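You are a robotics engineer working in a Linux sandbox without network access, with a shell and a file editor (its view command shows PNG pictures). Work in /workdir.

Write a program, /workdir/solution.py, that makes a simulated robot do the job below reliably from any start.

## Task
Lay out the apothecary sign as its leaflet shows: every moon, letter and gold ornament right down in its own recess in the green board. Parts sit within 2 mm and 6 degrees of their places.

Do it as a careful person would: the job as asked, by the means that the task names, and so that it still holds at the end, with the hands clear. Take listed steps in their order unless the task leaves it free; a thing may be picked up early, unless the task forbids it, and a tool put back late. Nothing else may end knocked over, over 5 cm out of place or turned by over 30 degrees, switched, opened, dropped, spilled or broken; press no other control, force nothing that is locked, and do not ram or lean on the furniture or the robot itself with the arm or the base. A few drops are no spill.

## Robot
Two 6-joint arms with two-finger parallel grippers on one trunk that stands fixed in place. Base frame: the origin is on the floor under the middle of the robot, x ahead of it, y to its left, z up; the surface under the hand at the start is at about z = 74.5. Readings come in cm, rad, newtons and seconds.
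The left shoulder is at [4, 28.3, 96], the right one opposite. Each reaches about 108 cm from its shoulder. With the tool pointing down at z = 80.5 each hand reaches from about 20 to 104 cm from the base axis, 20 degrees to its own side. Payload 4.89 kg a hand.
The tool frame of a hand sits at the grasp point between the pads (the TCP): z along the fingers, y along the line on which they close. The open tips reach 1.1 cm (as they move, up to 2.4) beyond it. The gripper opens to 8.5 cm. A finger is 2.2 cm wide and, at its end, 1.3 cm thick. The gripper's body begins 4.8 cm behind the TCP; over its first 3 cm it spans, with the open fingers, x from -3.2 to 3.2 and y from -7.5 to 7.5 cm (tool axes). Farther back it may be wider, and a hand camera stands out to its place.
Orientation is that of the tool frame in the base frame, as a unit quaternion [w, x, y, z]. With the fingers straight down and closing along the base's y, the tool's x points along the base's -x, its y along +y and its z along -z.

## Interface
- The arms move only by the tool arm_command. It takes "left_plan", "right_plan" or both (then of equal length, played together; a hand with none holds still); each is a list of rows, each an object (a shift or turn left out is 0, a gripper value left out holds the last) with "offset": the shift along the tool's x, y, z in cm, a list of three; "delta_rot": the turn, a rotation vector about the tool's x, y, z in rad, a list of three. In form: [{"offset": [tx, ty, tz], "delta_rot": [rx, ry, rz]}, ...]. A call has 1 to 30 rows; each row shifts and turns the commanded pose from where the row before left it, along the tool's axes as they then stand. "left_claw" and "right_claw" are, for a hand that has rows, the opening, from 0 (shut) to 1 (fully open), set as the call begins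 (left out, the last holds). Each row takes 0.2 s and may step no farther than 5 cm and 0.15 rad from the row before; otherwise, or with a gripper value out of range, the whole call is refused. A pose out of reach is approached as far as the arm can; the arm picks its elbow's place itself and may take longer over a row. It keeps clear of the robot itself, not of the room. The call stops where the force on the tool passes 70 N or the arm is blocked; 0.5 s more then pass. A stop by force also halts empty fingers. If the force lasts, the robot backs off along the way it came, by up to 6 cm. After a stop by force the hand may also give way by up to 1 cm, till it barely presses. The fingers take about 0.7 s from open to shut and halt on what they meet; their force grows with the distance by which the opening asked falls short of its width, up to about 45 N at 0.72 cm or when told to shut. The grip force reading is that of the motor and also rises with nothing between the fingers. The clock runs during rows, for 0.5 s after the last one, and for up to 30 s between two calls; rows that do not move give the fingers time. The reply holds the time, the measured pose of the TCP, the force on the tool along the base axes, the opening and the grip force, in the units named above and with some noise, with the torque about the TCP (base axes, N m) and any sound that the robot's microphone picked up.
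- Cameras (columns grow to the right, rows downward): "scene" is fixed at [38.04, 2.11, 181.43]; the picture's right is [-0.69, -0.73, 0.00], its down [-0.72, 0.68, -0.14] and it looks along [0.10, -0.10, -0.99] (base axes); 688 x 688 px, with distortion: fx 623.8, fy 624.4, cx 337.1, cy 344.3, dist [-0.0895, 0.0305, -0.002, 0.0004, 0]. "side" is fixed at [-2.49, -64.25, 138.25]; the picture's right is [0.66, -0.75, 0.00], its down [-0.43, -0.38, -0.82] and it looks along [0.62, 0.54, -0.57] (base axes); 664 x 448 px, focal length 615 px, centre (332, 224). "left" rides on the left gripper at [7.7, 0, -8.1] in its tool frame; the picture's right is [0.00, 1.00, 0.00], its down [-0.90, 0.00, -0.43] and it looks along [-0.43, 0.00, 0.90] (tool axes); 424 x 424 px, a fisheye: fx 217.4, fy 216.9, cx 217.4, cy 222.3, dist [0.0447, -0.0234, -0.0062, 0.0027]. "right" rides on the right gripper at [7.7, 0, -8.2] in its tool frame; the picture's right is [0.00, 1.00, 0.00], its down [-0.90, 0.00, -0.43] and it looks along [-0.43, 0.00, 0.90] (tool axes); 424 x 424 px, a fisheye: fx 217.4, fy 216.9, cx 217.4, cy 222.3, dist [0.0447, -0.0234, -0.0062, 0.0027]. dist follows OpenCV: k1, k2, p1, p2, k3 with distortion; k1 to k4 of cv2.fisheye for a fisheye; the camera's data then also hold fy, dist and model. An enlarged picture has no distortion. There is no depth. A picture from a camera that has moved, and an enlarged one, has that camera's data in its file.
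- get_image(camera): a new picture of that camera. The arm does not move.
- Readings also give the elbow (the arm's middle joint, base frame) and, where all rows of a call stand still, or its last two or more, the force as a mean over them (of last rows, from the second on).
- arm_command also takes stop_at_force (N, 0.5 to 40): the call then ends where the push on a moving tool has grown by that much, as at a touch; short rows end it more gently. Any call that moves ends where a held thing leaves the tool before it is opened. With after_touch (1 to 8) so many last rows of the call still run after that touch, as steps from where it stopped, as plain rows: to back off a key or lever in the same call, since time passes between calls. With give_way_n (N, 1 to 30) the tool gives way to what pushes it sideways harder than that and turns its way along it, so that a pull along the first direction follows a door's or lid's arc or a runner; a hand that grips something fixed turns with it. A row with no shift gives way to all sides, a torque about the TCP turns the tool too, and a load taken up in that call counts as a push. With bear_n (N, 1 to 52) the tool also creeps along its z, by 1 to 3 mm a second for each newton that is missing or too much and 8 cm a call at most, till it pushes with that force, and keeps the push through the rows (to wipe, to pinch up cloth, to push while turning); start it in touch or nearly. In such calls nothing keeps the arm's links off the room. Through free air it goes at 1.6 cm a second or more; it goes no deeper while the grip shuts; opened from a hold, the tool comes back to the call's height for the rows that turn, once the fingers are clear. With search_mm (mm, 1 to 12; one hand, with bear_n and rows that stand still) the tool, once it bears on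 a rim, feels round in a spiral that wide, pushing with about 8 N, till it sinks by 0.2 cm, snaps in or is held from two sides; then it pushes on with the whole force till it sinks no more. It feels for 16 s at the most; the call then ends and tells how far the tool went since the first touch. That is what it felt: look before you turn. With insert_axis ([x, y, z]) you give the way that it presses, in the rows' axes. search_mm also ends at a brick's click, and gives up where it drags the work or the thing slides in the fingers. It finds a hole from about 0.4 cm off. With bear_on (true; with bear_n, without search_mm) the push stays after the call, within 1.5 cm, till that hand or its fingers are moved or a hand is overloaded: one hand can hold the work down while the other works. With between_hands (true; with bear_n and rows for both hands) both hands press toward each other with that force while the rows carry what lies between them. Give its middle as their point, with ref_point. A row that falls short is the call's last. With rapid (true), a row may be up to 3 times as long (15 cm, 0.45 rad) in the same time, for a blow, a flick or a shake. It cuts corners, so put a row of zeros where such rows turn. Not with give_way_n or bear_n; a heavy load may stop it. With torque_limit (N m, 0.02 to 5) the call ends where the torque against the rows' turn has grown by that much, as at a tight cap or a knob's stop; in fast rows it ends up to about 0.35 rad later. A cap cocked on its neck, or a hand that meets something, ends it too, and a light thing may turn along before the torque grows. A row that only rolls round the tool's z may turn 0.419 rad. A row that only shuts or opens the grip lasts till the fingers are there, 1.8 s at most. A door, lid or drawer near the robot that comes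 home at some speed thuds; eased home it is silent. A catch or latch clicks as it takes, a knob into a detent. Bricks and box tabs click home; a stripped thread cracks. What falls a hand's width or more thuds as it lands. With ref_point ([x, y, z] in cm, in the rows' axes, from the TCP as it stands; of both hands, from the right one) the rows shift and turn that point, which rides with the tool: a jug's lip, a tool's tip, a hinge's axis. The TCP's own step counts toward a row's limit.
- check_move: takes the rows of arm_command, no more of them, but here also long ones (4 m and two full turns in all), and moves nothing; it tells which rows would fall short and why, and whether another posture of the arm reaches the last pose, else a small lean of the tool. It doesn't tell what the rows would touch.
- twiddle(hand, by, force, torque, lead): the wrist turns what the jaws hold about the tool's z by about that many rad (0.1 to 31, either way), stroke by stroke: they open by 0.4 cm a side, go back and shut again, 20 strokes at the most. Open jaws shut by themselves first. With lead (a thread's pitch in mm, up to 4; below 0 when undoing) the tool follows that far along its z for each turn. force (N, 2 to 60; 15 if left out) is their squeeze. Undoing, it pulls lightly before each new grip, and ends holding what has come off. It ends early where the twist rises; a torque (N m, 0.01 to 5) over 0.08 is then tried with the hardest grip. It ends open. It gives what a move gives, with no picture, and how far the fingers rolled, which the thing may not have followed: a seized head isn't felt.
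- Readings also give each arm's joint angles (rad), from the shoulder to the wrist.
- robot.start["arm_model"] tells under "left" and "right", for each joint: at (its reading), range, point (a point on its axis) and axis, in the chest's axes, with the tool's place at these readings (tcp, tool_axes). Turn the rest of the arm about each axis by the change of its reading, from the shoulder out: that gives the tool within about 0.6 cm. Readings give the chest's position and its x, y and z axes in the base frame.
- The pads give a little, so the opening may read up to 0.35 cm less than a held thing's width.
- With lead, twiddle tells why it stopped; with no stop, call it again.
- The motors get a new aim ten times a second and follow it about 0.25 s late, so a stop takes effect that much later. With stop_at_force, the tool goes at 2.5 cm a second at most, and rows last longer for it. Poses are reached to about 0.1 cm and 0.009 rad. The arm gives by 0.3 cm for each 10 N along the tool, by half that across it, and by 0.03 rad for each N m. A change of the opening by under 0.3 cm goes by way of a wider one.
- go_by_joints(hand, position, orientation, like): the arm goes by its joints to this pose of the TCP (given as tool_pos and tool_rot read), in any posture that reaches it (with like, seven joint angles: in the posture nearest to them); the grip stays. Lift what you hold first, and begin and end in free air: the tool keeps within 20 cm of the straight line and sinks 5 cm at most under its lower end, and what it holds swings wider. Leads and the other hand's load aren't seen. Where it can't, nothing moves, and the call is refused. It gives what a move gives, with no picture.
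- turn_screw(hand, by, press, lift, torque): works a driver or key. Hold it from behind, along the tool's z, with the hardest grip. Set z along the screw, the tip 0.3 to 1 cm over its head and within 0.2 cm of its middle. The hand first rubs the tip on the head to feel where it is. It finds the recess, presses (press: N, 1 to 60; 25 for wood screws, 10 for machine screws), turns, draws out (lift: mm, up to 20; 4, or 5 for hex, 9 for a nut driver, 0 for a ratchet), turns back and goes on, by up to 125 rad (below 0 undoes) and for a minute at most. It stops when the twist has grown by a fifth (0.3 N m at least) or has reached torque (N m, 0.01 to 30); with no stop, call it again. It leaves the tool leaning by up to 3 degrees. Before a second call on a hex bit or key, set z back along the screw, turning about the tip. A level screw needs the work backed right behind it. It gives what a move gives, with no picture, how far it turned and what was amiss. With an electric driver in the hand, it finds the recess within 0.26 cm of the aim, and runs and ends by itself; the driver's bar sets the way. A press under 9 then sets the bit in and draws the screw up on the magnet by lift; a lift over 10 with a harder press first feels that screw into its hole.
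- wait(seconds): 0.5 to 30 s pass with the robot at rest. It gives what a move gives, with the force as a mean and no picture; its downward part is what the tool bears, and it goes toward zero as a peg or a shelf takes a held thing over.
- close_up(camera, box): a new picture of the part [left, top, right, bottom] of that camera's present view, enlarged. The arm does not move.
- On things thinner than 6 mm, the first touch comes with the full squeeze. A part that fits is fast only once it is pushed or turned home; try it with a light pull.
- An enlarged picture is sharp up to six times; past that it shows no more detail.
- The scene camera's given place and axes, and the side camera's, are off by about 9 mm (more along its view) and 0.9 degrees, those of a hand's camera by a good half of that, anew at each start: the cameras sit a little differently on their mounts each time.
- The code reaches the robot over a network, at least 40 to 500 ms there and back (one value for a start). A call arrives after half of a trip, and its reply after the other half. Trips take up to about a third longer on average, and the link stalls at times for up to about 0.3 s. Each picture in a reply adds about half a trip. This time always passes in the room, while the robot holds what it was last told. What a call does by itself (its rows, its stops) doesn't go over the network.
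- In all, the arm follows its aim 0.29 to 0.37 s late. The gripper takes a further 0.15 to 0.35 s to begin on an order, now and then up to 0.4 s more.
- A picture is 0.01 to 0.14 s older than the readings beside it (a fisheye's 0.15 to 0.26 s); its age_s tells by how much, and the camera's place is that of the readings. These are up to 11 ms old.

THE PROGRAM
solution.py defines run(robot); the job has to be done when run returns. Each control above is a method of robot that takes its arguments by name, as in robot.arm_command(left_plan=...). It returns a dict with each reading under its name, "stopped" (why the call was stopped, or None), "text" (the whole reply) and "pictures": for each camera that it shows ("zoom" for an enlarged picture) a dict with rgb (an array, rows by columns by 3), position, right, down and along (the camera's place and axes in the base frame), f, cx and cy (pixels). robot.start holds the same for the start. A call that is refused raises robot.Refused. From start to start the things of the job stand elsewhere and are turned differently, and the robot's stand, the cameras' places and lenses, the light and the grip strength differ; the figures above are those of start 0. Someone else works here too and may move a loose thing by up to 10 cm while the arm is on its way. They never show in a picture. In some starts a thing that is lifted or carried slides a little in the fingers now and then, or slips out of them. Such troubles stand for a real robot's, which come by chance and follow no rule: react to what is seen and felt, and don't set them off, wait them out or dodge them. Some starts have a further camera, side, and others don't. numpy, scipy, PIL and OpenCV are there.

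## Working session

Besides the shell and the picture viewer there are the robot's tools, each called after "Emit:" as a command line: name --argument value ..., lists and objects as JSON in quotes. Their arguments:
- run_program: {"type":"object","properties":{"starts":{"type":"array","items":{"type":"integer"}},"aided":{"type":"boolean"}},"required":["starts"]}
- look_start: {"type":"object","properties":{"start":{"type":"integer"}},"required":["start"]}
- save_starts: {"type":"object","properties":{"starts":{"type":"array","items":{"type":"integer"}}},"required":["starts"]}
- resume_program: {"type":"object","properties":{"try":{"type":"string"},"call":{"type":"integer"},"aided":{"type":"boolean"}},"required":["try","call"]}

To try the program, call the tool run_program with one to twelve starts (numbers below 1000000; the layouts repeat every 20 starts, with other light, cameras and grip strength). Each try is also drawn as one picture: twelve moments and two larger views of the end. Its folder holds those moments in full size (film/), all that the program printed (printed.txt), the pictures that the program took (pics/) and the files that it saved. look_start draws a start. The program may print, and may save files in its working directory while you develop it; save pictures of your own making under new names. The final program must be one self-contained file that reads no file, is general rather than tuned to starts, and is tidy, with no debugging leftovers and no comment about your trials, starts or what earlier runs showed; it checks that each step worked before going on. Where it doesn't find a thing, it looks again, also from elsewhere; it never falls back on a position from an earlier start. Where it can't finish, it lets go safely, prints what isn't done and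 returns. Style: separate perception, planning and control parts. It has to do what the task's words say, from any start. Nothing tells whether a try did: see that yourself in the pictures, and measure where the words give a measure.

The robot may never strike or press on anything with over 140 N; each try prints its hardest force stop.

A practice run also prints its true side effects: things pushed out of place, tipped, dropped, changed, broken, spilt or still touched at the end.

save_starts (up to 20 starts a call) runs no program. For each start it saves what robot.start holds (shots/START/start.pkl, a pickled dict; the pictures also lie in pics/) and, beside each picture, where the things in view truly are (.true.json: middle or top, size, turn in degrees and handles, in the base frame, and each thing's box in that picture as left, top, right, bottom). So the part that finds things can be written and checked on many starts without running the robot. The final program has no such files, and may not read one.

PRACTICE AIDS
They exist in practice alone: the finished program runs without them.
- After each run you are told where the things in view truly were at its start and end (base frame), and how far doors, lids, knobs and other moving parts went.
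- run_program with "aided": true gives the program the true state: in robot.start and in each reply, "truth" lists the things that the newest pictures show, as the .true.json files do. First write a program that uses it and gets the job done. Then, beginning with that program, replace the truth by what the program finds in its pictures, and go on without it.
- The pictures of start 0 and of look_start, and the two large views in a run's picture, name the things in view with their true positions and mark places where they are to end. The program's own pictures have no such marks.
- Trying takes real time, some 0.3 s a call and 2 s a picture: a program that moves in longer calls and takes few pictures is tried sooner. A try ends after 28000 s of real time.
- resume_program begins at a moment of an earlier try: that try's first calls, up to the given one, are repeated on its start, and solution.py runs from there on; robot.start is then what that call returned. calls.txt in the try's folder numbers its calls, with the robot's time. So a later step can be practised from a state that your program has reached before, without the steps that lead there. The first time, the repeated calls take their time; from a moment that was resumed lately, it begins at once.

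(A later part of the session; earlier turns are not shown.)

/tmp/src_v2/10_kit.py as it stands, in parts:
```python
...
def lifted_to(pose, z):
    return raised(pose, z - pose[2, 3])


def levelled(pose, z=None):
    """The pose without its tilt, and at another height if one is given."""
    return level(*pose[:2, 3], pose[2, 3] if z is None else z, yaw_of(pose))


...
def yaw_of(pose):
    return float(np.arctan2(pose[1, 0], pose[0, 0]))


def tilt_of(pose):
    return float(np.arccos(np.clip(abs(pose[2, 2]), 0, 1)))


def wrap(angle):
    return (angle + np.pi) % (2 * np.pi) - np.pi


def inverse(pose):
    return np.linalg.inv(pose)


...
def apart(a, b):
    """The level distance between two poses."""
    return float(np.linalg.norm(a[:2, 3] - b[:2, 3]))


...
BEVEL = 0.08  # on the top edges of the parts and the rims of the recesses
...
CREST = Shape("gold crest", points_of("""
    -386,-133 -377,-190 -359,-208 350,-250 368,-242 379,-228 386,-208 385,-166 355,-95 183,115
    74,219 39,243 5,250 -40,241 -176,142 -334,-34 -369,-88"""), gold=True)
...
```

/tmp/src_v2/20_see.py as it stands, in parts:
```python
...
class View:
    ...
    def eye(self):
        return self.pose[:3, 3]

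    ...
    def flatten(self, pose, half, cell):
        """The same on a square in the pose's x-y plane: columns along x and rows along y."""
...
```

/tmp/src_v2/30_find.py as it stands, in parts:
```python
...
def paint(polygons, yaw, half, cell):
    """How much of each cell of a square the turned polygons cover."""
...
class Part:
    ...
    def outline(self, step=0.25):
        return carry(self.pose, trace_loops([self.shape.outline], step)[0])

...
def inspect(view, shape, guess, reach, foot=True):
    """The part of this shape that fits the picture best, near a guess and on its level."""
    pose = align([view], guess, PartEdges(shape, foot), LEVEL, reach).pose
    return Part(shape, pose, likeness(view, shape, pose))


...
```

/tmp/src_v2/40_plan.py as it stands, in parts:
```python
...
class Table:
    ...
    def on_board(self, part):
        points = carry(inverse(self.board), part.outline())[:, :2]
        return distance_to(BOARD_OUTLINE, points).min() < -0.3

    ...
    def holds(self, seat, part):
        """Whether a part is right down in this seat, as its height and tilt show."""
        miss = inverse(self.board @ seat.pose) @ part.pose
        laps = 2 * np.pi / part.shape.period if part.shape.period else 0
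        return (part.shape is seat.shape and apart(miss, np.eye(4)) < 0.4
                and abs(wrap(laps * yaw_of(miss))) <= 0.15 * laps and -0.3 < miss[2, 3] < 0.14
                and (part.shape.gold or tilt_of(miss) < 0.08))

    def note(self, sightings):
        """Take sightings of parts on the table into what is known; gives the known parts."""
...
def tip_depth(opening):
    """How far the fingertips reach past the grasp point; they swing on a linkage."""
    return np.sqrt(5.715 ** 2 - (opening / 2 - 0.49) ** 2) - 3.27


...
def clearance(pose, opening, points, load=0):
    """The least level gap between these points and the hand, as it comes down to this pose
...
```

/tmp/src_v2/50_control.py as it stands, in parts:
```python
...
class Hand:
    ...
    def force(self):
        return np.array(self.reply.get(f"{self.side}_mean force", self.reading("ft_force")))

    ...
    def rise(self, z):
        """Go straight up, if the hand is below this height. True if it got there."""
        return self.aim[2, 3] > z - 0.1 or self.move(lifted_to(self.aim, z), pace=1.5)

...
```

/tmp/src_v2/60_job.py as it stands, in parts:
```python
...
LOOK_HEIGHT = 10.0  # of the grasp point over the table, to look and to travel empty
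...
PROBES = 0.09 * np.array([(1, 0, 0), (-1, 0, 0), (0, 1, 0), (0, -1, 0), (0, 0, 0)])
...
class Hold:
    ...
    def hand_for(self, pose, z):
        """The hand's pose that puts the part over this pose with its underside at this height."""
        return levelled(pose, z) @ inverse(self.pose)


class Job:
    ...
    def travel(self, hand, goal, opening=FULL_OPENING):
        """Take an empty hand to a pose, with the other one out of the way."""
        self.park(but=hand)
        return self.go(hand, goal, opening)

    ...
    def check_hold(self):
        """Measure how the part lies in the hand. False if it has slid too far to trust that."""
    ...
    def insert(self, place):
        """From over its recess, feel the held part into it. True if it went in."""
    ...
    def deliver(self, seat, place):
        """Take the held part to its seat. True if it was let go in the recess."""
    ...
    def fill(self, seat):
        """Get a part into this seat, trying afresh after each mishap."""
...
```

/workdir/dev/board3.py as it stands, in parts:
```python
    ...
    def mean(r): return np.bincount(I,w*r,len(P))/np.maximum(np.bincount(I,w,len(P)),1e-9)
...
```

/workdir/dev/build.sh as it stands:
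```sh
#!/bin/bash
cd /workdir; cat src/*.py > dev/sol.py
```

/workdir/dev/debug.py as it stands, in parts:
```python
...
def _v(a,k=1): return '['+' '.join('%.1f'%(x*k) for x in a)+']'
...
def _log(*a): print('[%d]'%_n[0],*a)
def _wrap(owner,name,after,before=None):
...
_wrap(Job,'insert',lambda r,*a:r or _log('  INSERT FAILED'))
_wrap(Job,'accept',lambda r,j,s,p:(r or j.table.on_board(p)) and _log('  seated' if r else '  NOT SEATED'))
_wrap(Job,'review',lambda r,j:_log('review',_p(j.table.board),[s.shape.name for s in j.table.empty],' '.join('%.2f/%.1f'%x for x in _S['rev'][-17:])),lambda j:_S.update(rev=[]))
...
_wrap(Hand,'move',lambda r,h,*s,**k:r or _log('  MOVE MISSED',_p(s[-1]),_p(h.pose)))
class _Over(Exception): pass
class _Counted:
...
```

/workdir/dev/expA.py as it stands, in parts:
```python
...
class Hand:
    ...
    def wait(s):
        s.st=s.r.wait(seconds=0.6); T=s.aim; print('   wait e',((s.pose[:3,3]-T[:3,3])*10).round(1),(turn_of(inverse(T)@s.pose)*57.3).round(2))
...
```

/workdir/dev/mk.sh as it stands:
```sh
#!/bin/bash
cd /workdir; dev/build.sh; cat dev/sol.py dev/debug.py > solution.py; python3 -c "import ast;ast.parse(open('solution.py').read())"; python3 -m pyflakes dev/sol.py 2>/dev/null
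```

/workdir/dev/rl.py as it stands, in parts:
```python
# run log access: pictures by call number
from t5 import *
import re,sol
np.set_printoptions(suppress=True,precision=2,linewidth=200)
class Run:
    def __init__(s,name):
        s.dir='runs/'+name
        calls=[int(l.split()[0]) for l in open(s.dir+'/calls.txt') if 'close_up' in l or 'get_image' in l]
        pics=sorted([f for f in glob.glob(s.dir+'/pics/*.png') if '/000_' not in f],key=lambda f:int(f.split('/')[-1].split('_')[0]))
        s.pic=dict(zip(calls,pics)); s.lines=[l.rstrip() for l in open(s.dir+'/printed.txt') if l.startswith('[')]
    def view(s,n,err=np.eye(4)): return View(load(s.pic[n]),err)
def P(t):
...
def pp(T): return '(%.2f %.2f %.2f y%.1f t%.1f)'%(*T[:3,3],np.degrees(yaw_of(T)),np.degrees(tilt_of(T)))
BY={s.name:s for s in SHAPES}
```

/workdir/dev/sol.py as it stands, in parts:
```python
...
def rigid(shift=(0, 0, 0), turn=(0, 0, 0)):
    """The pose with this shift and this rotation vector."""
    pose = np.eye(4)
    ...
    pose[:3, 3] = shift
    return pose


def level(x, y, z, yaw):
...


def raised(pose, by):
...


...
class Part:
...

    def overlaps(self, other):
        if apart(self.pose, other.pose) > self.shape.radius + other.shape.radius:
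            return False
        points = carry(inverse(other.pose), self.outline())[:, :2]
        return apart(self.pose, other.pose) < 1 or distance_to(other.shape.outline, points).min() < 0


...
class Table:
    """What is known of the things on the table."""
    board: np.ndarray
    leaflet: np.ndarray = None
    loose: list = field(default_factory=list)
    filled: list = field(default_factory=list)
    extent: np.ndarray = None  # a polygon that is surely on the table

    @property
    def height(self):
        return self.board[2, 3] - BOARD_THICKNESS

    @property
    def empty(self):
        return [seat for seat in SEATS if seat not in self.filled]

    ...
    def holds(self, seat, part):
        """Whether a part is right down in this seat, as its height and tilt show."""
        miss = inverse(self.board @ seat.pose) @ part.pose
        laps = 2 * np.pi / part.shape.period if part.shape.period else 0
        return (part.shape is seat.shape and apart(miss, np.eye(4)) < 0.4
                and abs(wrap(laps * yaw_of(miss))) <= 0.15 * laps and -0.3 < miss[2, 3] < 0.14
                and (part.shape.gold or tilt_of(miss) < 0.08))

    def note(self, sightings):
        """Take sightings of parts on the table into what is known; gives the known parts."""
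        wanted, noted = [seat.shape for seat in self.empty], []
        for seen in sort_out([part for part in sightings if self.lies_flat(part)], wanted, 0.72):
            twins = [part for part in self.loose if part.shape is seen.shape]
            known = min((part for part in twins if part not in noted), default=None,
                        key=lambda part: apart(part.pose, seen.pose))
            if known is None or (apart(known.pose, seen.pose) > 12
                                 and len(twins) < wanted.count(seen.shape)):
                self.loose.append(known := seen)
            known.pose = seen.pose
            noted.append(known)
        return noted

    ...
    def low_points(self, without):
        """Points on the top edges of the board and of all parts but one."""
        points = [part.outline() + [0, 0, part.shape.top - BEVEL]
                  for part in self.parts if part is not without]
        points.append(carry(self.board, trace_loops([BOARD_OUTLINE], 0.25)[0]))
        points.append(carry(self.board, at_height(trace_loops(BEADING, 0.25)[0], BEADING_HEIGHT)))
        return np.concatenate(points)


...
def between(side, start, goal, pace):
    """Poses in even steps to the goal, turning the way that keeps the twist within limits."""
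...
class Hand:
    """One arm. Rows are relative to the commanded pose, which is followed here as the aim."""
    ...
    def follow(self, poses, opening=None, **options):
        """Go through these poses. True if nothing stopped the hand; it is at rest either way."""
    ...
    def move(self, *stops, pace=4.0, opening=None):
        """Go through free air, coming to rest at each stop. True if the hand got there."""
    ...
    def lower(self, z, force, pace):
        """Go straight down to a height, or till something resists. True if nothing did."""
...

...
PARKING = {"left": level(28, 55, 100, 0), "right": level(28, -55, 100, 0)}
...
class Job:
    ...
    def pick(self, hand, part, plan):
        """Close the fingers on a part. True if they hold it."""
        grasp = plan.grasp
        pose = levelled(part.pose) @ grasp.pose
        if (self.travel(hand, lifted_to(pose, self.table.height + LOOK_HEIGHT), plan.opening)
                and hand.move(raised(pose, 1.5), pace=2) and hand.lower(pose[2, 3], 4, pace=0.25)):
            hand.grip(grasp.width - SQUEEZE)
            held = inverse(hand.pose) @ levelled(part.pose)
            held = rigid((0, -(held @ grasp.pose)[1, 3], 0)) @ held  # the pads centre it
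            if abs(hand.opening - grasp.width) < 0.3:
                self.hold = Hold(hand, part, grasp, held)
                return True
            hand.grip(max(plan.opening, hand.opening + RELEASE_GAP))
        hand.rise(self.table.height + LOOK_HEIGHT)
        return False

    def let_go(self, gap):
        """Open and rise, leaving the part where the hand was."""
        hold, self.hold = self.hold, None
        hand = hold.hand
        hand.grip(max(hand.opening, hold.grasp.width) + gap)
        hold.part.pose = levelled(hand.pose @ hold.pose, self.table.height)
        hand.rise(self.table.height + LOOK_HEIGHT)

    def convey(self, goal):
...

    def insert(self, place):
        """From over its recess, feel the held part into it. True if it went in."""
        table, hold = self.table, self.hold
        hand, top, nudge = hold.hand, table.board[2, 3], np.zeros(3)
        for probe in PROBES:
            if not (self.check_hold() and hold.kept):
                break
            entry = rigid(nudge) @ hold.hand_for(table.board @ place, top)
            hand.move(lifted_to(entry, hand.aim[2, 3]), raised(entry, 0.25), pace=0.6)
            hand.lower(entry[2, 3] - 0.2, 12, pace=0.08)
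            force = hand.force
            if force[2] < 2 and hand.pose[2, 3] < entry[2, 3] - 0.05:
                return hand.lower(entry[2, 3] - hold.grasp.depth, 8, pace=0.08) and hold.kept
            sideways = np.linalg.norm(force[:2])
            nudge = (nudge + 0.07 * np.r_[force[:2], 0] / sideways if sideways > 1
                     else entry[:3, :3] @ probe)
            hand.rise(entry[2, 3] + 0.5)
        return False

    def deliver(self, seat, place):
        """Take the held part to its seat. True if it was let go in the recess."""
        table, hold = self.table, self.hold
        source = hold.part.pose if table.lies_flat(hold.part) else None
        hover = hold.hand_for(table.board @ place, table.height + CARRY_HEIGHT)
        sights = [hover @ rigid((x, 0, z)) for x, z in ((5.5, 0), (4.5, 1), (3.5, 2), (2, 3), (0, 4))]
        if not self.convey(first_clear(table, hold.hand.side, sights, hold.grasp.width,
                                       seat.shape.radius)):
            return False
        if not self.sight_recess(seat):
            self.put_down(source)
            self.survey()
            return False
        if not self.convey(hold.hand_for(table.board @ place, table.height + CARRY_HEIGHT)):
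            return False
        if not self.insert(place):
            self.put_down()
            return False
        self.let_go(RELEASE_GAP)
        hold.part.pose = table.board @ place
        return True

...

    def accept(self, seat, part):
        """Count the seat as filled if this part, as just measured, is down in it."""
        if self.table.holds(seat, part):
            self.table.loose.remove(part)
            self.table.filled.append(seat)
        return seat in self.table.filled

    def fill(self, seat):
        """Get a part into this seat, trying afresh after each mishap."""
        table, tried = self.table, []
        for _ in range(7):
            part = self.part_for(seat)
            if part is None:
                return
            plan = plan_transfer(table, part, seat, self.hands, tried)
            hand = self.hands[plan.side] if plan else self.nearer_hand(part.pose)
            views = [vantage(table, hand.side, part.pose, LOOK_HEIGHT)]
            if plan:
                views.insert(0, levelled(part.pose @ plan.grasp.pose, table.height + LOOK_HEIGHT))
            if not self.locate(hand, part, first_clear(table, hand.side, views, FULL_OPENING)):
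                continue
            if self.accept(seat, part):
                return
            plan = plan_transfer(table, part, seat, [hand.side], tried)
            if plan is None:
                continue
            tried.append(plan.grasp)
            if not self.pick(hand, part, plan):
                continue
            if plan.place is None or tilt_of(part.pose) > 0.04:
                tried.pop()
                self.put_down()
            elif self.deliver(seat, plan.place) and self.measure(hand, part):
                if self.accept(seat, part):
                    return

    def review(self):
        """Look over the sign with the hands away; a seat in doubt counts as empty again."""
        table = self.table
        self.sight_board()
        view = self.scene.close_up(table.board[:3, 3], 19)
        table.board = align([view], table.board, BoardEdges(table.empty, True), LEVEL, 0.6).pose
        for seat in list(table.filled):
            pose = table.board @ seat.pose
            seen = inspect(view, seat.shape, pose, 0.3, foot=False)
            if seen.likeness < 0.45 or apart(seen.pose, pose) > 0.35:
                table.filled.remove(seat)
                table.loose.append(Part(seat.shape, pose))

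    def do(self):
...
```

```bash
cd /workdir; grep -v '^\.\.\.' runs/012_start16/printed.txt | cut -c1-150 | awk -F'[][]' '($2>=44&&$2<=68)||($2>=235&&$2<=272)||($2>=330)'; sed -n '330,372p' runs/012_start16/calls.txt | cut -c1-110 | head -0
```

```text
[45] PLAN half moon (51.86 -30.06 74.52 y-127.9 t0.0) right g(0.00 -0.00 2.96 y90.0 t0.0) w2.20 o3.20 m0.90 s-0.33 
[52]   board (58.40 7.86 75.62 y-87.1 t0.0) q0.75 n582 d [0.1 -0.6]
[54]   hold (-0.10 0.02 -2.98 y-89.9 t0.1) l0.71 d [-0.0 0.2] -0.0 w 2.18 25.6
[56]   lower 12 [1.3 0.4] short 1.2 [-0.8 0.1 2.1]
[58]   hold (-0.09 0.02 -2.98 y-89.9 t0.1) l0.73 d [0.0 0.0] -0.0 w 2.18 25.9
[60]   lower 12 [0.3 0.5] short 1.2 [-0.4 0.2 1.1]
[61]   lower 8 [0.1 0.6] short 2.8 [-0.9 -0.3 4.6]
[66]   measure right half moon (52.31 10.57 75.12 y-86.4 t1.7) d [-0.1 0.3 0.0] l 0.89
[66]   seated
[68] PLAN gibbous moon (45.28 -20.54 74.52 y-178.7 t0.0) right g(-0.00 0.00 2.88 y90.0 t0.0) w3.30 o4.30 m0.74 s-0.60 
[239]   board (58.31 7.87 75.62 y-87.4 t0.0) q0.68 n324 d [0.2 0.1]
[241]   hold (1.14 0.03 -2.88 y-0.0 t0.3) l0.33 d [-0.3 0.1] -0.1 w 3.27 29.2
[243]   lower 12 [-0.1 0.3] short 0.1 [0.1 0.1 0.0]
[244]   lower 8 [-0.1 0.3] short -0.3 [-0.1 0.0 0.2]
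[249]   measure right letter I (57.89 4.70 75.14 y-87.4 t0.7) d [-0.7 -0.1 0.2] l 0.91
[249]   seated
[252] PLAN letter R (39.46 39.75 74.52 y-22.3 t0.0) left g(0.00 0.00 2.88 y0.0 t0.0) w3.30 o4.30 m0.76 s-0.34 
[259]   board (58.23 7.85 75.62 y-87.4 t0.0) q0.68 n287 d [-0.8 -0.1]
[261]   hold (-0.23 0.01 -2.90 y0.2 t0.3) l0.59 d [-0.1 0.2] 0.0 w 3.29 26.3
[263]   lower 12 [1.4 -0.4] short 1.2 [-0.2 0.1 0.2]
[264]   lower 8 [1.1 -0.3] short 2.6 [-1.5 0.8 4.7]
[269]   measure left letter R (57.72 7.57 75.16 y-87.3 t0.6) d [-0.2 -0.0 0.4] l 0.93
[269]   seated
[271] PLAN letter E (52.33 42.71 74.52 y-167.4 t0.0) left g(-0.75 0.00 2.88 y180.0 t0.0) w3.30 o4.30 m0.79 s-1.17 
[332] PLAN gold crest (60.69 34.54 74.52 y98.7 t0.0) left g(0.01 0.10 2.90 y-4.0 t0.0) w4.80 o5.80 m-0.15 s-2.72 
[339]   board (58.23 7.83 75.62 y-87.3 t0.0) q0.72 n107 d [-0.0 -0.0]
[341]   hold (-0.12 -0.06 -3.17 y4.0 t0.3) l0.53 d [-0.5 0.5] 0.1 w 4.63 18.5
[343]   lower 12 [0.7 -0.1] short 1.1 [-0.6 0.1 1.3]
[344]   lower 8 [0.5 0.0] short 1.3 [-1.7 0.7 4.0]
[349]   measure left gold crest (67.79 8.33 75.30 y-87.6 t3.5) d [-0.3 0.5 1.8] l 0.88
[349]   NOT SEATED
[355]   measure left gold crest (67.77 8.30 75.17 y-87.7 t4.8) d [-0.4 3.1 -4.5] l 0.71
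[355]   seated
[358] PLAN left gold scroll (60.98 -30.86 74.52 y147.2 t0.0) right g(-0.06 0.63 2.86 y-146.0 t0.0) w3.43 o4.43 m0.78 s-0.70 
[366]   board (58.21 7.85 75.62 y-87.6 t0.0) q0.75 n93 d [0.2 -0.1]
[368]   hold (0.14 0.59 -2.88 y145.4 t0.2) l0.58 d [-0.8 0.2] -0.6 w 3.43 25.4
[370]   lower 12 [0.6 -0.0] short 0.7 [-0.8 -1.4 3.7]
[372]   hold (0.12 0.59 -2.88 y145.3 t0.2) l0.56 d [-0.2 0.0] -0.1 w 3.43 25.7
[374]   lower 12 [0.0 -0.2] short 0.3 [1.1 0.5 1.6]
[375]   lower 8 [0.3 -0.3] short -0.8 [0.5 0.3 -0.2]
[380]   measure right left gold scroll (63.29 17.93 74.96 y-87.7 t9.6) d [0.3 0.5 -1.6] l 0.73
[380]   seated
[383] PLAN right gold scroll (75.32 37.57 74.52 y-164.7 t0.0) left g(0.09 0.67 2.85 y146.0 t0.0) w3.52 o4.52 m0.66 s-0.86 
[390]   board (58.25 7.89 75.62 y-87.7 t0.0) q0.80 n92 d [0.2 0.4]
[392]   hold (-0.59 0.69 -2.88 y-147.5 t0.0) l0.63 d [-0.3 0.9] -1.9 w 3.39 19.5
[394]   lower 12 [0.6 -0.7] short 0.7 [-0.8 0.5 2.4]
[396]   hold (-0.63 0.70 -2.88 y-147.8 t0.0) l0.71 d [-0.4 0.0] -0.3 w 3.39 19.1
[398]   lower 12 [0.0 -0.6] short 0.5 [-0.5 -0.0 0.2]
[399]   lower 8 [0.0 -0.6] short -0.2 [-0.1 -0.2 -0.4]
[404]   measure left right gold scroll (64.16 -1.70 75.12 y-87.4 t0.6) d [0.5 -0.0 0.0] l 0.84
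[404]   seated
[406] find_board (58.22 7.86 75.86 y-87.6 t0.0) q0.81
[406] leaflet (77.33 1.33 74.52 y-86.9 t0.0)
[407] review (58.22 7.83 75.62 y-87.5 t0.0) [] 0.96/0.4 0.97/0.3 0.97/0.8 0.94/0.7 0.95/0.2 0.96/1.0 0.94/0.4 0.94/0.7 0.96/0.1 0.96/0.4 0.96/0.6 0.96
```

View /workdir/runs/012_start16/pics/457_zoom.png

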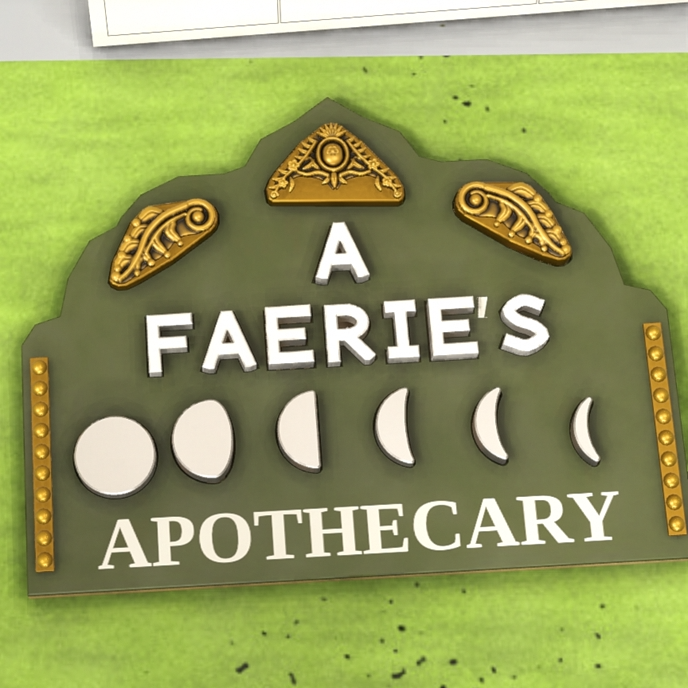

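```bash
cd /workdir; sed -n '253,268p' runs/012_start16/calls.txt | cut -c1-250; ls runs/012_start16; cat dev/expA.py | head -40
```

```text
253 544.6 s arm_command
254 546.4 s arm_command
255 549.1 s arm_command
256 551.4 s arm_command
257 552.9 s arm_command
258 557.4 s arm_command
259 557.6 s close_up
260 559.5 s arm_command
261 559.6 s close_up
262 562.0 s arm_command
263 564.5 s arm_command
264 566.4 s arm_command
265 568.8 s arm_command
266 570.9 s arm_command
267 570.9 s close_up
268 573.3 s arm_command
calls.txt
film
film.png
pics
printed.txt
solution.py

FLIP=rigid(turn=(0,np.pi,0))
class Hand:
    def __init__(s,robot,side):
        s.r=robot; s.side=side; s.st=robot.start; s.aim=level(*s.pose[:3,3],0)
    def g(s,k): return s.st[s.side+'_'+k]
    @property
    def pose(s):
        q=s.g('tool_rot'); return rigid(s.g('tool_pos'),Rotation.from_quat([*q[1:],q[0]]).as_rotvec())@FLIP
    def go(s,T,step=3.,rest=0,tag='',**kw):
        p0=s.aim; d=T[:3,3]-p0[:3,3]; dy=yaw_of(T)-yaw_of(p0)
        n=int(max(1,np.ceil(np.linalg.norm(d)/step),np.ceil(abs(dy)/0.14)))
        W=[level(*(p0[:3,3]+d*a),yaw_of(p0)+dy*a)@FLIP for a in np.linspace(0,1,n+1)]
        rows=[{'offset':D[:3,3].tolist(),'delta_rot':turn_of(D).tolist()} for D in (inverse(a)@b for a,b in zip(W,W[1:]))]+[{}]*rest
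        s.st=s.r.arm_command(**{s.side+'_plan':rows},**kw); s.aim=T
        e=s.pose[:3,3]-T[:3,3]
        print(tag,T[:3,3].round(2),'e',(e*10).round(1),(turn_of(inverse(T)@s.pose)*57.3).round(2),s.st['stopped'] or '')
    def wait(s):
        s.st=s.r.wait(seconds=0.6); T=s.aim; print('   wait e',((s.pose[:3,3]-T[:3,3])*10).round(1),(turn_of(inverse(T)@s.pose)*57.3).round(2))
def run(robot):
    L=Hand(robot,'left'); Rr=Hand(robot,'right')
    Rr.go(level(28,-55,100,0)); L.go(level(28,55,100,0)); L.wait()
    v=View(robot.get_image(camera='scene')['pictures']['scene'])
    for x in (45,79):
        for y in (-45,-15,15,45):
            uv,_=v.project(at_height(circle(26)+[x,y],75)); lo,hi=np.clip(uv.min(0),0,687),np.clip(uv.max(0),0,687)
            try: robot.close_up(camera='scene',box=[int(lo[0]),int(lo[1]),int(hi[0])+1,int(hi[1])+1])
            except robot.Refused as e: print('refused',e)
    if abs(robot.start['left_tool_pos'][0]-66.26)<0.05:
        L.go(level(60,10,90,0)); L.wait()
        for k in range(4): L.go(level(60,10,90,0),tag='same')
        for k in range(6): L.go(level(60+.05*(k+1),10,90,0),tag='x+')
        for k in range(6): L.go(level(60.3-.05*(k+1),10,90,0),tag='x-')
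        for k in range(6): L.go(level(60,10+.05*(k+1),90,0),tag='y+')
        for k in range(6): L.go(level(60,10.3-.05*(k+1),90,0),tag='y-')
        for k in range(6): L.go(level(60,10,90-.3*(k+1),0),step=.1,tag='z-')
        for k in range(5):
            L.go(level(60+3*np.cos(k),10+3*np.sin(k),92,0.2*(-1)**k),tag='away'); L.go(level(60,10,90,0),tag='back'); L.go(level(60,10,89,0),step=.2,tag='down'); L.wait(); L.go(level(60,10,88.3,0),step=.1,tag='down2',stop_at_force=5)
```

```bash
cd /workdir; cat > dev/expB.py <<'E'

np.set_printoptions(suppress=True, precision=2, linewidth=200)
def run(robot):
    H={s:Hand(robot,s) for s in PARKING}
    for s,h in H.items(): h.move(PARKING[s])
    rng=np.random.default_rng(0)
    for s,h in H.items():
        base=[]
        def show(tag,goal):
            base.append('%s[%s]'%(tag,' '.join('%4.1f'%x for x in (h.pose-goal)[:3,3]*10)))
        for k in range(7):
            T=level(57.7+rng.uniform(-5,5),7.6+rng.uniform(-10,10),86,-1.52+(k%2)*np.pi/2*(1 if s=='left' else 2))
            h.aim_variance=0; POSE=h.aim
            def mv(*stops,pace=2.5,**kw):
                poses=[]
                for a,b in zip((h.aim,)+stops,stops): poses+=between(s,a,b,pace)+[b]*2
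                h.follow(poses,**kw); h.aim=stops[-1]
            mv(T@rigid((5.5,0,0))); show('sight',h.aim)
            mv(T); show('hover',T)
            mv(raised(T,-1.5),pace=.6); show('down',h.aim)
            h.lower(T[2,3]-1.95,12,.08); show('low1',h.aim)
            h.lower(T[2,3]-2.13,8,.08); show('low2',h.aim)
            h.reply=robot.wait(seconds=1); show('wait',h.aim)
            mv(h.aim); show('same',h.aim)
            print(s[0],*base); base.clear()
        h.move(PARKING[s])
    print('\n'.join(['.'*99]*22))
E
cat dev/sol.py dev/expB.py > solution.py
```

```text
(no output)
```

Emit:
run_program --starts '[16]' --aided true

```text
start 16: the program ran to its end; ended at 235 s after 102 calls; force stops 0; side effects: none; picture: runs/013_start16/film.png
truly, at the start (base frame, cm): recessed sign board middle [58.4, 7.8, 75.2], turned -87.0 degrees; full moon middle [41.9, 48.6, 75.1], turned -145.0 degrees; gibbous moon middle [45.3, -20.6, 75.1], turned -180.0 degrees; half moon middle [51.9, -30.1, 75.1], turned -129.0 degrees; thick crescent moon middle [42.4, 33.9, 75.1], turned -81.0 degrees; crescent moon middle [53.5, -21.0, 75.1], turned 98.0 degrees; thin crescent moon middle [45.9, 38.2, 75.1], turned 104.0 degrees; sign letter a middle [67.4, 41.2, 75.1], turned -115.0 degrees; sign letter f middle [53.1, 30.9, 75.1], turned -34.0 degrees; sign letter a middle [57.9, -15.1, 75.1], turned -169.0 degrees; sign letter e middle [52.3, 42.7, 75.1], turned -168.0 degrees; sign letter r middle [39.4, 39.7, 75.1], turned -22.0 degrees; sign letter i middle [80.3, -22.5, 75.1], turned 91.0 degrees; sign letter e middle [63.1, -23.9, 75.1], turned -78.0 degrees; sign letter s middle [39.1, -11.1, 75.1], turned 47.0 degrees;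 gold scroll middle [61.0, -30.9, 75.2], turned 148.0 degrees
truly, at the end (base frame, cm): recessed sign board middle [58.4, 7.8, 75.2], turned -87.0 degrees; full moon middle [41.9, 48.6, 75.1], turned -145.0 degrees; gibbous moon middle [45.3, -20.6, 75.1], turned -180.0 degrees; half moon middle [51.9, -30.1, 75.1], turned -129.0 degrees; thick crescent moon middle [42.4, 33.9, 75.1], turned -81.0 degrees; crescent moon middle [53.5, -21.0, 75.1], turned 98.0 degrees; thin crescent moon middle [45.9, 38.2, 75.1], turned 104.0 degrees; sign letter a middle [67.4, 41.2, 75.1], turned -115.0 degrees; sign letter f middle [53.1, 30.9, 75.1], turned -34.0 degrees; sign letter a middle [57.9, -15.1, 75.1], turned -169.0 degrees; sign letter e middle [52.3, 42.7, 75.1], turned -168.0 degrees; sign letter r middle [39.4, 39.7, 75.1], turned -22.0 degrees; sign letter i middle [80.3, -22.5, 75.1], turned 91.0 degrees; sign letter e middle [63.1, -23.9, 75.1], turned -78.0 degrees; sign letter s middle [39.1, -11.1, 75.1], turned 47.0 degrees; gold scroll middle [61.0, -30.9, 75.2], turned 148.0 degrees
sight[ 1.1  0.2 -4.3] hover[ 1.0  0.5 -4.2] down[ 1.1  0.6 -3.6] low1[ 1.0  1.0 -4.3] low2[ 1.1  0.8 -3.3] wait[ 1.1  0.8 -3.3] same[ 1.1  0.8 -3.3]
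r sight[ 1.6  1.3 -4.2] hover[ 1.5  0.4 -4.9] down[ 0.3  0.9 -5.2] low1[ 0.9  0.0 -4.4] low2[ 1.0  0.2 -4.7] wait[ 1.0  0.2 -4.7] same[ 1.0  0.2 -4.7]
...................................................................................................
...................................................................................................
...................................................................................................
...................................................................................................
...................................................................................................
...................................................................................................
...................................................................................................
...................................................................................................
...................................................................................................
...................................................................................................
...................................................................................................
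...................................................................................................
...................................................................................................
...................................................................................................
...................................................................................................
...................................................................................................
...................................................................................................
...................................................................................................
...................................................................................................
...................................................................................................
...................................................................................................
...................................................................................................
```

```bash
cd /workdir; dev/mk.sh; grep -v '^\.\.\.' runs/013_start16/printed.txt
```

```text
l sight[ 1.3 -0.3  1.8] hover[ 0.8 -1.9  1.8] down[ 0.7 -2.0  2.7] low1[ 0.5 -1.9  2.1] low2[ 0.5 -1.9  2.6] wait[ 0.5 -1.9  2.6] same[ 0.5 -1.9  2.7]
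l sight[ 0.3 -2.0  2.4] hover[ 0.0 -2.2  1.5] down[ 0.2 -1.5  2.3] low1[ 0.4 -0.6  3.0] low2[ 0.4 -1.7  2.8] wait[ 0.4 -1.7  2.8] same[ 0.4 -1.7  2.8]
l sight[ 0.5 -2.6  1.5] hover[ 0.7 -1.4  1.8] down[ 0.5 -1.7  2.2] low1[ 1.2 -1.6  2.9] low2[ 1.0 -1.7  2.5] wait[ 1.0 -1.7  2.5] same[ 1.0 -1.7  2.5]
l sight[ 0.5 -2.3  2.9] hover[ 1.0 -2.0  3.1] down[ 0.1 -2.1  2.8] low1[ 0.8 -2.0  2.7] low2[ 1.1 -2.1  3.0] wait[ 1.1 -2.1  3.0] same[ 1.1 -2.1  3.0]
l sight[ 0.5 -2.2  2.8] hover[ 0.7 -0.9  3.9] down[ 0.8 -2.2  2.7] low1[ 1.3 -2.2  2.3] low2[ 1.3 -2.2  2.4] wait[ 1.3 -2.2  2.4] same[ 1.3 -2.3  2.4]
l sight[-0.5 -3.6  3.0] hover[ 0.8 -2.8  3.9] down[ 0.9 -1.9  3.0] low1[ 0.9 -2.0  3.6] low2[ 0.9 -1.8  3.0] wait[ 0.9 -1.8  3.0] same[ 0.9 -1.8  3.0]
l sight[ 0.8 -1.9  4.2] hover[ 0.7 -3.0  2.7] down[ 0.6 -1.9  2.8] low1[ 0.6 -2.6  2.7] low2[ 0.4 -2.7  2.7] wait[ 0.4 -2.7  2.7] same[ 0.4 -2.7  2.7]
r sight[ 1.0  0.9  1.1] hover[ 0.8  0.9  2.1] down[ 0.8  1.1  0.9] low1[ 0.8  0.8 -0.4] low2[ 0.7  0.9 -0.2] wait[ 0.7  0.9 -0.2] same[ 0.7  0.9 -0.2]
r sight[ 0.5  0.7 -1.0] hover[ 0.6  1.0 -0.7] down[ 0.5  0.0 -0.8] low1[ 1.1  0.6 -0.8] low2[ 1.1  0.6 -0.8] wait[ 1.1  0.6 -0.7] same[ 1.1  0.6 -0.7]
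r sight[ 1.3  0.8 -1.2] hover[ 1.1  1.8 -1.7] down[ 1.2  1.0 -1.3] low1[ 1.3  0.9 -1.5] low2[ 0.9 -0.2 -2.4] wait[ 0.9 -0.2 -2.4] same[ 0.9 -0.2 -2.4]
r sight[ 0.7  0.4 -1.8] hover[ 0.7 -0.5 -2.5] down[ 0.8  0.5 -1.6] low1[ 0.9  0.6 -2.3] low2[ 0.8  0.4 -2.5] wait[ 0.8  0.4 -2.5] same[ 0.8  0.4 -2.5]
r sight[ 0.4  0.6 -3.0] hover[ 1.7 -0.2 -2.0] down[ 1.7 -0.0 -1.9] low1[ 0.7  0.6 -3.4] low2[ 0.7 -0.0 -3.4] wait[ 0.8 -0.0 -3.4] same[ 0.8 -0.0 -3.4]
r sight[ 1.1  0.2 -4.3] hover[ 1.0  0.5 -4.2] down[ 1.1  0.6 -3.6] low1[ 1.0  1.0 -4.3] low2[ 1.1  0.8 -3.3] wait[ 1.1  0.8 -3.3] same[ 1.1  0.8 -3.3]
r sight[ 1.6  1.3 -4.2] hover[ 1.5  0.4 -4.9] down[ 0.3  0.9 -5.2] low1[ 0.9  0.0 -4.4] low2[ 1.0  0.2 -4.7] wait[ 1.0  0.2 -4.7] same[ 1.0  0.2 -4.7]
```

```bash
cd /workdir; cat dev/mont.py; cat > dev/t20.py <<'E'
from rl import *
a=Run('012_start16'); b=Run('012_start5')
ims=[cv2.resize(cv2.imread(f),(420,420)) for f in (a.pic[341],b.pic[363],a.pic[347],a.pic[349],b.pic[369],b.pic[371])]
cv2.imwrite('/tmp/m.png',np.vstack([np.hstack(ims[:3]),np.hstack([ims[3],ims[4],ims[5]])]))
E
python3 dev/t20.py; sed -n '332,338p' runs/012_start16/calls.txt
```

```text
import numpy as np, cv2
def mont(ims,path,cols=6,size=None,labels=None):
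    if size: ims=[cv2.resize(i,(size,size),interpolation=cv2.INTER_AREA) for i in ims]
    h=max(i.shape[0] for i in ims); w=max(i.shape[1] for i in ims)
    rows=(len(ims)+cols-1)//cols
    W=np.zeros((rows*h,cols*w,3),np.uint8)
    for k,i in enumerate(ims):
        if i.ndim==2: i=np.dstack([i]*3)
        i=np.ascontiguousarray(i.astype(np.uint8))
        if labels: cv2.putText(i,str(labels[k]),(3,14),0,0.45,(255,255,0),1)
        W[k//cols*h:k//cols*h+i.shape[0],k%cols*w:k%cols*w+i.shape[1]]=i
    cv2.imwrite(path,W[...,::-1])
332 693.8 s close_up
333 696.9 s arm_command
334 698.6 s arm_command
335 701.1 s arm_command
336 703.4 s arm_command
337 705.1 s arm_command
338 711.1 s arm_command
```

View /tmp/m.png

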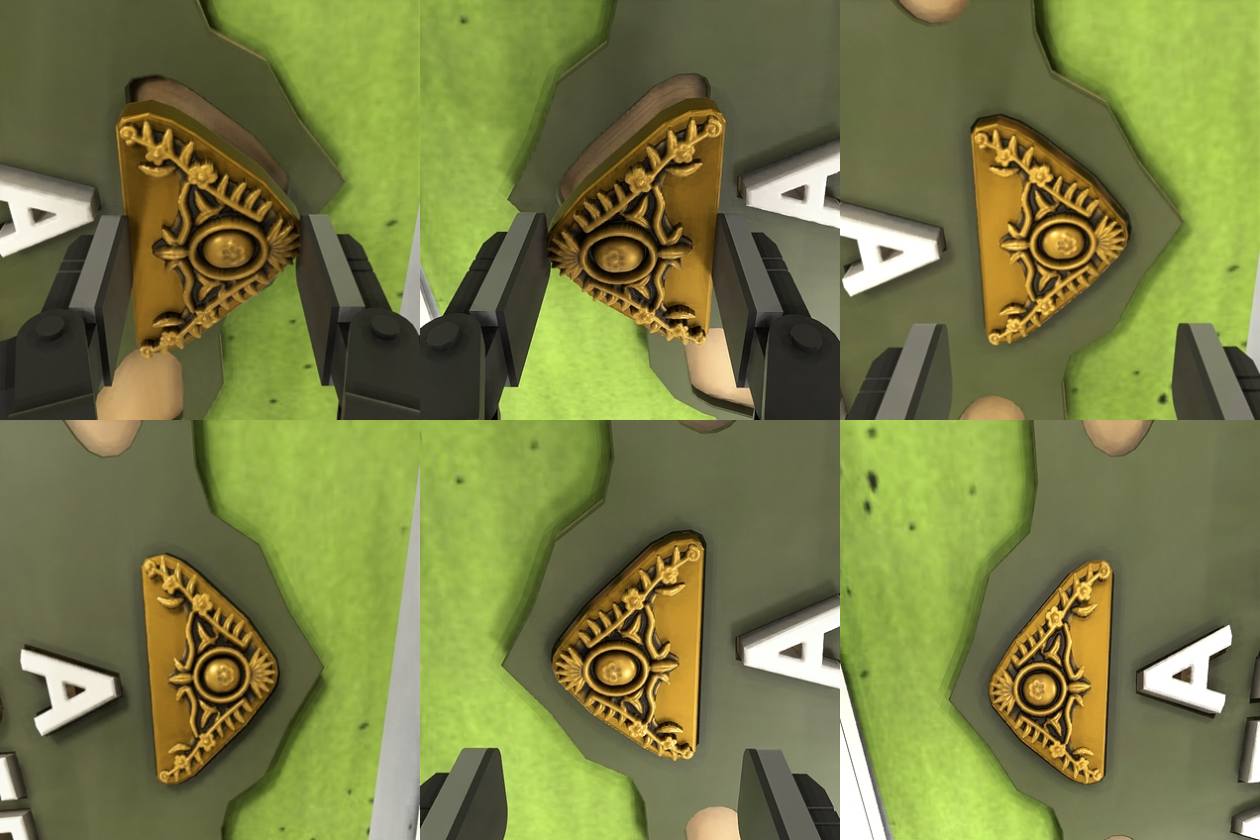

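```bash
cd /workdir; cat >> dev/rl.py <<'E'

def cams(run):
    out={}
    for l in run.lines:
        m=re.match(r'\[\d+\] CAM (\w+) (\[\[.*?\]\]) (\[\[.*\]\])',l)
        if m: out[m.group(1)]=np.array(eval(m.group(2)))
    return out
def measures(run,key=''):
    C=cams(run)
    for l in run.lines:
        m=re.match(r'\[(\d+)\]   measure (left|right) (.*?) \(',l)
        if m and key in l:
            n=int(m.group(1)); yield n,BY[m.group(3)],P(l),[run.view(k,C[m.group(2)]) for k in (n-2,n)]
E
cat > dev/t21.py <<'E'
from rl import *
def relief(views,shape,pose,H=1.35):
    cell=0.06
    inside=cv2.erode(paint([shape.outline],0,shape.radius,cell),np.ones((7,7)))>0.5
    def grain(view,top):
        s=np.log(view.flatten(top,shape.radius,cell)[0].mean(-1)+10)
        s=(cv2.GaussianBlur(s,(0,0),1)-cv2.GaussianBlur(s,(0,0),4))[inside]
        return (s-s.mean())/(s.std()+1e-6)
    def moved(v): return pose@rigid((0,0,v[0]),(v[1],v[2],0))
    def misses(v):
        a,b=(grain(w,moved(v)@rigid((0,0,H))) for w in views); return a-b
    z=min(np.arange(-.6,.61,.1),key=lambda z:np.sum(misses([z,0,0])**2))
    from scipy.optimize import minimize
    r=minimize(lambda v:np.mean(misses(v)**2),[z,0,0],method='Nelder-Mead',options=dict(initial_simplex=np.r_[[[z,0,0]],[z,0,0]+np.diag([.08,.04,.04])],xatol=.002,fatol=.002))
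    return moved(r.x),1-r.fun/2,r.x,r.nfev
for name in sys.argv[1:]:
    run=Run(name)
    for n,shape,pose,views in measures(run,'gold'):
        t=time.time()
        p,q,x,k=relief(views,shape,levelled(pose,75.12))
        print(name,n,shape.name,pp(pose),'z %.2f tilt %.1f %.1f q%.2f'%(x[0]*10,*np.degrees(x[1:]),q),k,round(time.time()-t,1),(views[1].eye-views[0].eye).round(1))
E
python3 dev/t21.py 012_start5 012_start16
```

```text
012_start5 371 gold crest (76.16 -2.30 75.25 y-90.1 t0.0) z 0.59 tilt 2.4 0.0 q0.88 44 1.1 [ 0.6  8.1 -0.1]
012_start5 391 left gold scroll (72.09 7.41 75.13 y-90.6 t0.0) z 0.62 tilt 1.1 1.1 q0.94 48 0.9 [ 4.5 -6.5 -0. ]
012_start5 412 right gold scroll (72.09 -12.25 75.10 y-90.5 t0.0) z 0.60 tilt 1.2 -0.3 q0.96 44 0.7 [4.5 6.6 0.1]
012_start16 349 gold crest (67.79 8.33 75.30 y-87.6 t0.0) z 2.06 tilt 2.3 -0.2 q0.90 41 0.9 [-0.4 -8.2 -0.1]
012_start16 355 gold crest (67.77 8.30 75.17 y-87.7 t0.0) z 0.69 tilt 1.2 -0.1 q0.90 44 0.9 [ 7.7 -2.5  0.4]
012_start16 380 left gold scroll (63.29 17.93 74.96 y-87.7 t0.0) z 0.11 tilt 2.7 -0.2 q0.91 50 0.8 [-4.9  6.3 -0. ]
012_start16 404 right gold scroll (64.16 -1.70 75.12 y-87.4 t0.0) z 0.27 tilt 1.9 -1.1 q0.95 43 0.7 [4.2 7.1 0.2]
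```

```bash
cd /workdir; cat > dev/t22.py <<'E'
import sys; sys.argv=sys.argv[:1]
from t21 import *
run=Run('012_start16'); C=cams(run)
V={k:run.view(k,C['left']) for k in (347,349,351,353,355) if k in run.pic}
print({k:(v.eye.round(1),v.lens['age_s'] if 'age_s' in v.lens else None) for k,v in V.items()})
pose=level(67.78,8.31,75.12,np.radians(-87.6))
import itertools
for a,b in itertools.combinations(V,2):
    if np.linalg.norm(V[a].eye-V[b].eye)>3:
        p,q,x,k=relief([V[a],V[b]],CREST,pose); print(a,b,'z %.2f tilt %.1f %.1f q%.2f'%(x[0]*10,*np.degrees(x[1:]),q))
for k,v in V.items():
    print(k,pp(inspect(v,CREST,pose,.3,False).pose), pp(inspect(v,A,level(62.5,8.0,75.12,np.radians(-87.6)),.3,False).pose))
E
python3 dev/t22.py
```

```text
{347: (array([68.1, 16.3, 93.8]), 0.225), 349: (array([67.7,  8.1, 93.7]), 0.233), 351: (array([68.2,  1.2, 93.8]), 0.241), 353: (array([60.3, 10.3, 93.8]), 0.225), 355: (array([67.9,  7.8, 94.2]), 0.25)}
347 349 z 2.10 tilt 2.0 -0.2 q0.90
347 351 z 1.75 tilt 1.9 -0.5 q0.68
347 353 z 1.37 tilt 2.2 -0.7 q0.77
347 355 z 2.33 tilt 2.2 0.4 q0.91
349 351 z 1.29 tilt 2.3 -0.7 q0.85
349 353 z 0.72 tilt 0.6 0.1 q0.93
351 353 z 1.37 tilt 1.0 0.1 q0.82
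351 355 z 0.91 tilt 2.5 -0.8 q0.82
353 355 z 0.70 tilt 1.4 0.0 q0.90
347 (67.79 8.28 75.12 y-87.2 t0.0) (62.56 7.96 75.12 y-87.5 t0.0)
349 (67.79 8.32 75.12 y-87.2 t0.0) (62.55 8.01 75.12 y-87.5 t0.0)
351 (67.75 8.27 75.12 y-87.2 t0.0) (62.51 8.01 75.12 y-87.7 t0.0)
353 (67.76 8.31 75.12 y-87.8 t0.0) (62.56 8.01 75.12 y-87.6 t0.0)
355 (67.83 8.32 75.12 y-87.2 t0.0) (62.56 8.02 75.12 y-87.6 t0.0)
```

```bash
cd /workdir && cat > dev/ed.py <<'E'
K,S,F,P,C,J=['src/'+n+'.py' for n in ('10_kit','20_see','30_find','40_plan','50_control','60_job')]
D='dev/debug.py'
def sub(f,a,b):
    s=open(f).read(); assert s.count(a)==1,(f,a,s.count(a)); open(f,'w').write(s.replace(a,b))
def between(f,a,b,new):
    s=open(f).read(); assert s.count(a)==1,(f,a,s.count(a)); i=s.index(a); j=s.index(b,i); open(f,'w').write(s[:i]+new+s[j:])
E
python3 - <<'E'
import sys; sys.path.insert(0,'dev')
from ed import *
between(J,"    def insert(self, place):","    def deliver(",'''    def insert(self, place):
        """From over its recess, feel the held part into it. True if it went in."""
        table, hold = self.table, self.hold
        hand, nudge = hold.hand, np.zeros(3)

        def sinks(rim, depth):
            free = hand.lower(rim - depth, 12, pace=0.08) and hand.force[2] < 2
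            return hand.pose[2, 3] < rim - (0.05 if free else 0.3)

        for probe in PROBES:
            if not (self.check_hold() and hold.kept):
                break
            entry = rigid(nudge) @ hold.hand_for(table.board @ place, table.board[2, 3])
            hand.move(lifted_to(entry, hand.aim[2, 3]), raised(entry, 0.25), pace=0.6)
            if sinks(entry[2, 3], 0.2) and sinks(entry[2, 3], hold.grasp.depth):
                return hold.kept
            push = hand.force * [1, 1, 0]
            strength = np.linalg.norm(push)
            nudge = nudge + 0.06 * push / strength if strength > 0.7 else entry[:3, :3] @ probe
            hand.rise(entry[2, 3] + 0.5)
        return False

''')
between(J,"    def accept(self, seat, part):","    def fill(",'''    def feels_down(self, hand, seat):
        """Press lightly on a seated part with shut fingers. True if it stands no higher."""
        pose = self.table.board @ seat.pose @ rigid((0, 0, seat.shape.top + tip_depth(0)))
        pose = level(*pose[:3, 3], yaw_of(hand.aim))
        if not self.travel(hand, lifted_to(pose, hand.aim[2, 3]), opening=0):
            return False
        hand.move(raised(pose, 0.8), pace=2)
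        hand.lower(pose[2, 3] - 0.12, 8, pace=0.12)
        height = hand.pose[2, 3] - pose[2, 3]
        hand.rise(self.table.height + LOOK_HEIGHT)
        return height < 0.13

    def accept(self, hand, seat, part):
        """Count the seat as filled if this part, as just measured, is down in it. Pictures
        give the height of a gold relief only roughly, so that is felt."""
        if self.table.holds(seat, part) and (not part.shape.gold or self.feels_down(hand, seat)):
            self.table.loose.remove(part)
            self.table.filled.append(seat)
        return seat in self.table.filled

''')
s=open(J).read().replace("self.accept(seat, part)","self.accept(hand, seat, part)"); open(J,'w').write(s)
between(P,'''        """Whether a part is right down in this seat''',"    def note(",'''        """Whether a part, as seen, is right down in this seat."""
        miss = inverse(self.board @ seat.pose) @ part.pose
        laps = 2 * np.pi / part.shape.period if part.shape.period else 0
        down = miss[2, 3] < 0.35 if part.shape.gold else miss[2, 3] < 0.14 and tilt_of(miss) < 0.08
        return (part.shape is seat.shape and down and apart(miss, np.eye(4)) < 0.4
                and abs(wrap(laps * yaw_of(miss))) <= 0.15 * laps)

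    def note_fingers(self, pose, opening):
        """Keep in mind the seated parts that fingers at this pose may have brushed."""
        self.brushed.update(seat for seat in self.filled if clearance(
            pose, opening, Part(seat.shape, self.board @ seat.pose).brim()) < 0.2)

''')
sub(P,"    filled: list = field(default_factory=list)\n","    filled: list = field(default_factory=list)\n    brushed: set = field(default_factory=set)\n")
sub(P,'''        points = [part.outline() + [0, 0, part.shape.top - BEVEL]
                  for part in self.parts if part is not without]
''','''        points = [part.brim() for part in self.parts if part is not without]
''')
sub(F,'''    def overlaps(self, other):''','''    def brim(self):
        return self.outline() + [0, 0, self.shape.top - BEVEL]

    def overlaps(self, other):''')
sub(J,'''        hold.part.pose = levelled(hand.pose @ hold.pose, self.table.height)
''','''        hold.part.pose = levelled(hand.pose @ hold.pose, self.table.height)
        self.table.note_fingers(hand.pose, hand.opening)
''')
sub(J,'''        pose = levelled(part.pose) @ grasp.pose
        if (self.travel''','''        pose = levelled(part.pose) @ grasp.pose
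        self.table.note_fingers(pose, plan.opening)
        if (self.travel''')
sub(J,'''            if seen.likeness < 0.45 or apart(seen.pose, pose) > 0.35:
                table.filled.remove(seat)
                table.loose.append(Part(seat.shape, pose))
''','''            if seat in table.brushed or seen.likeness < 0.45 or apart(seen.pose, pose) > 0.2:
                table.filled.remove(seat)
                table.loose.append(Part(seat.shape, pose))
        table.brushed.clear()
''')
sub(D,"lambda r,j,s,p:(r or j.table.on_board(p))","lambda r,j,h,s,p:(r or j.table.on_board(p))")
sub(D,"class _Over","""_wrap(Hand,'grip',lambda r,h,o:max(abs(h.pose[2,3]-_S['gz']),abs(h.pose[2,3]-h.aim[2,3])/2)>0.07 and _log('  GRIP z-aim %.1f -> %.1f'%((_S['gz']-h.aim[2,3])*10,(h.pose[2,3]-h.aim[2,3])*10),'w',h.opening,_v(h.force)),lambda h,o:_S.update(gz=h.pose[2,3]))
class _Over""")
E
dev/mk.sh
```

```text
(no output)
```

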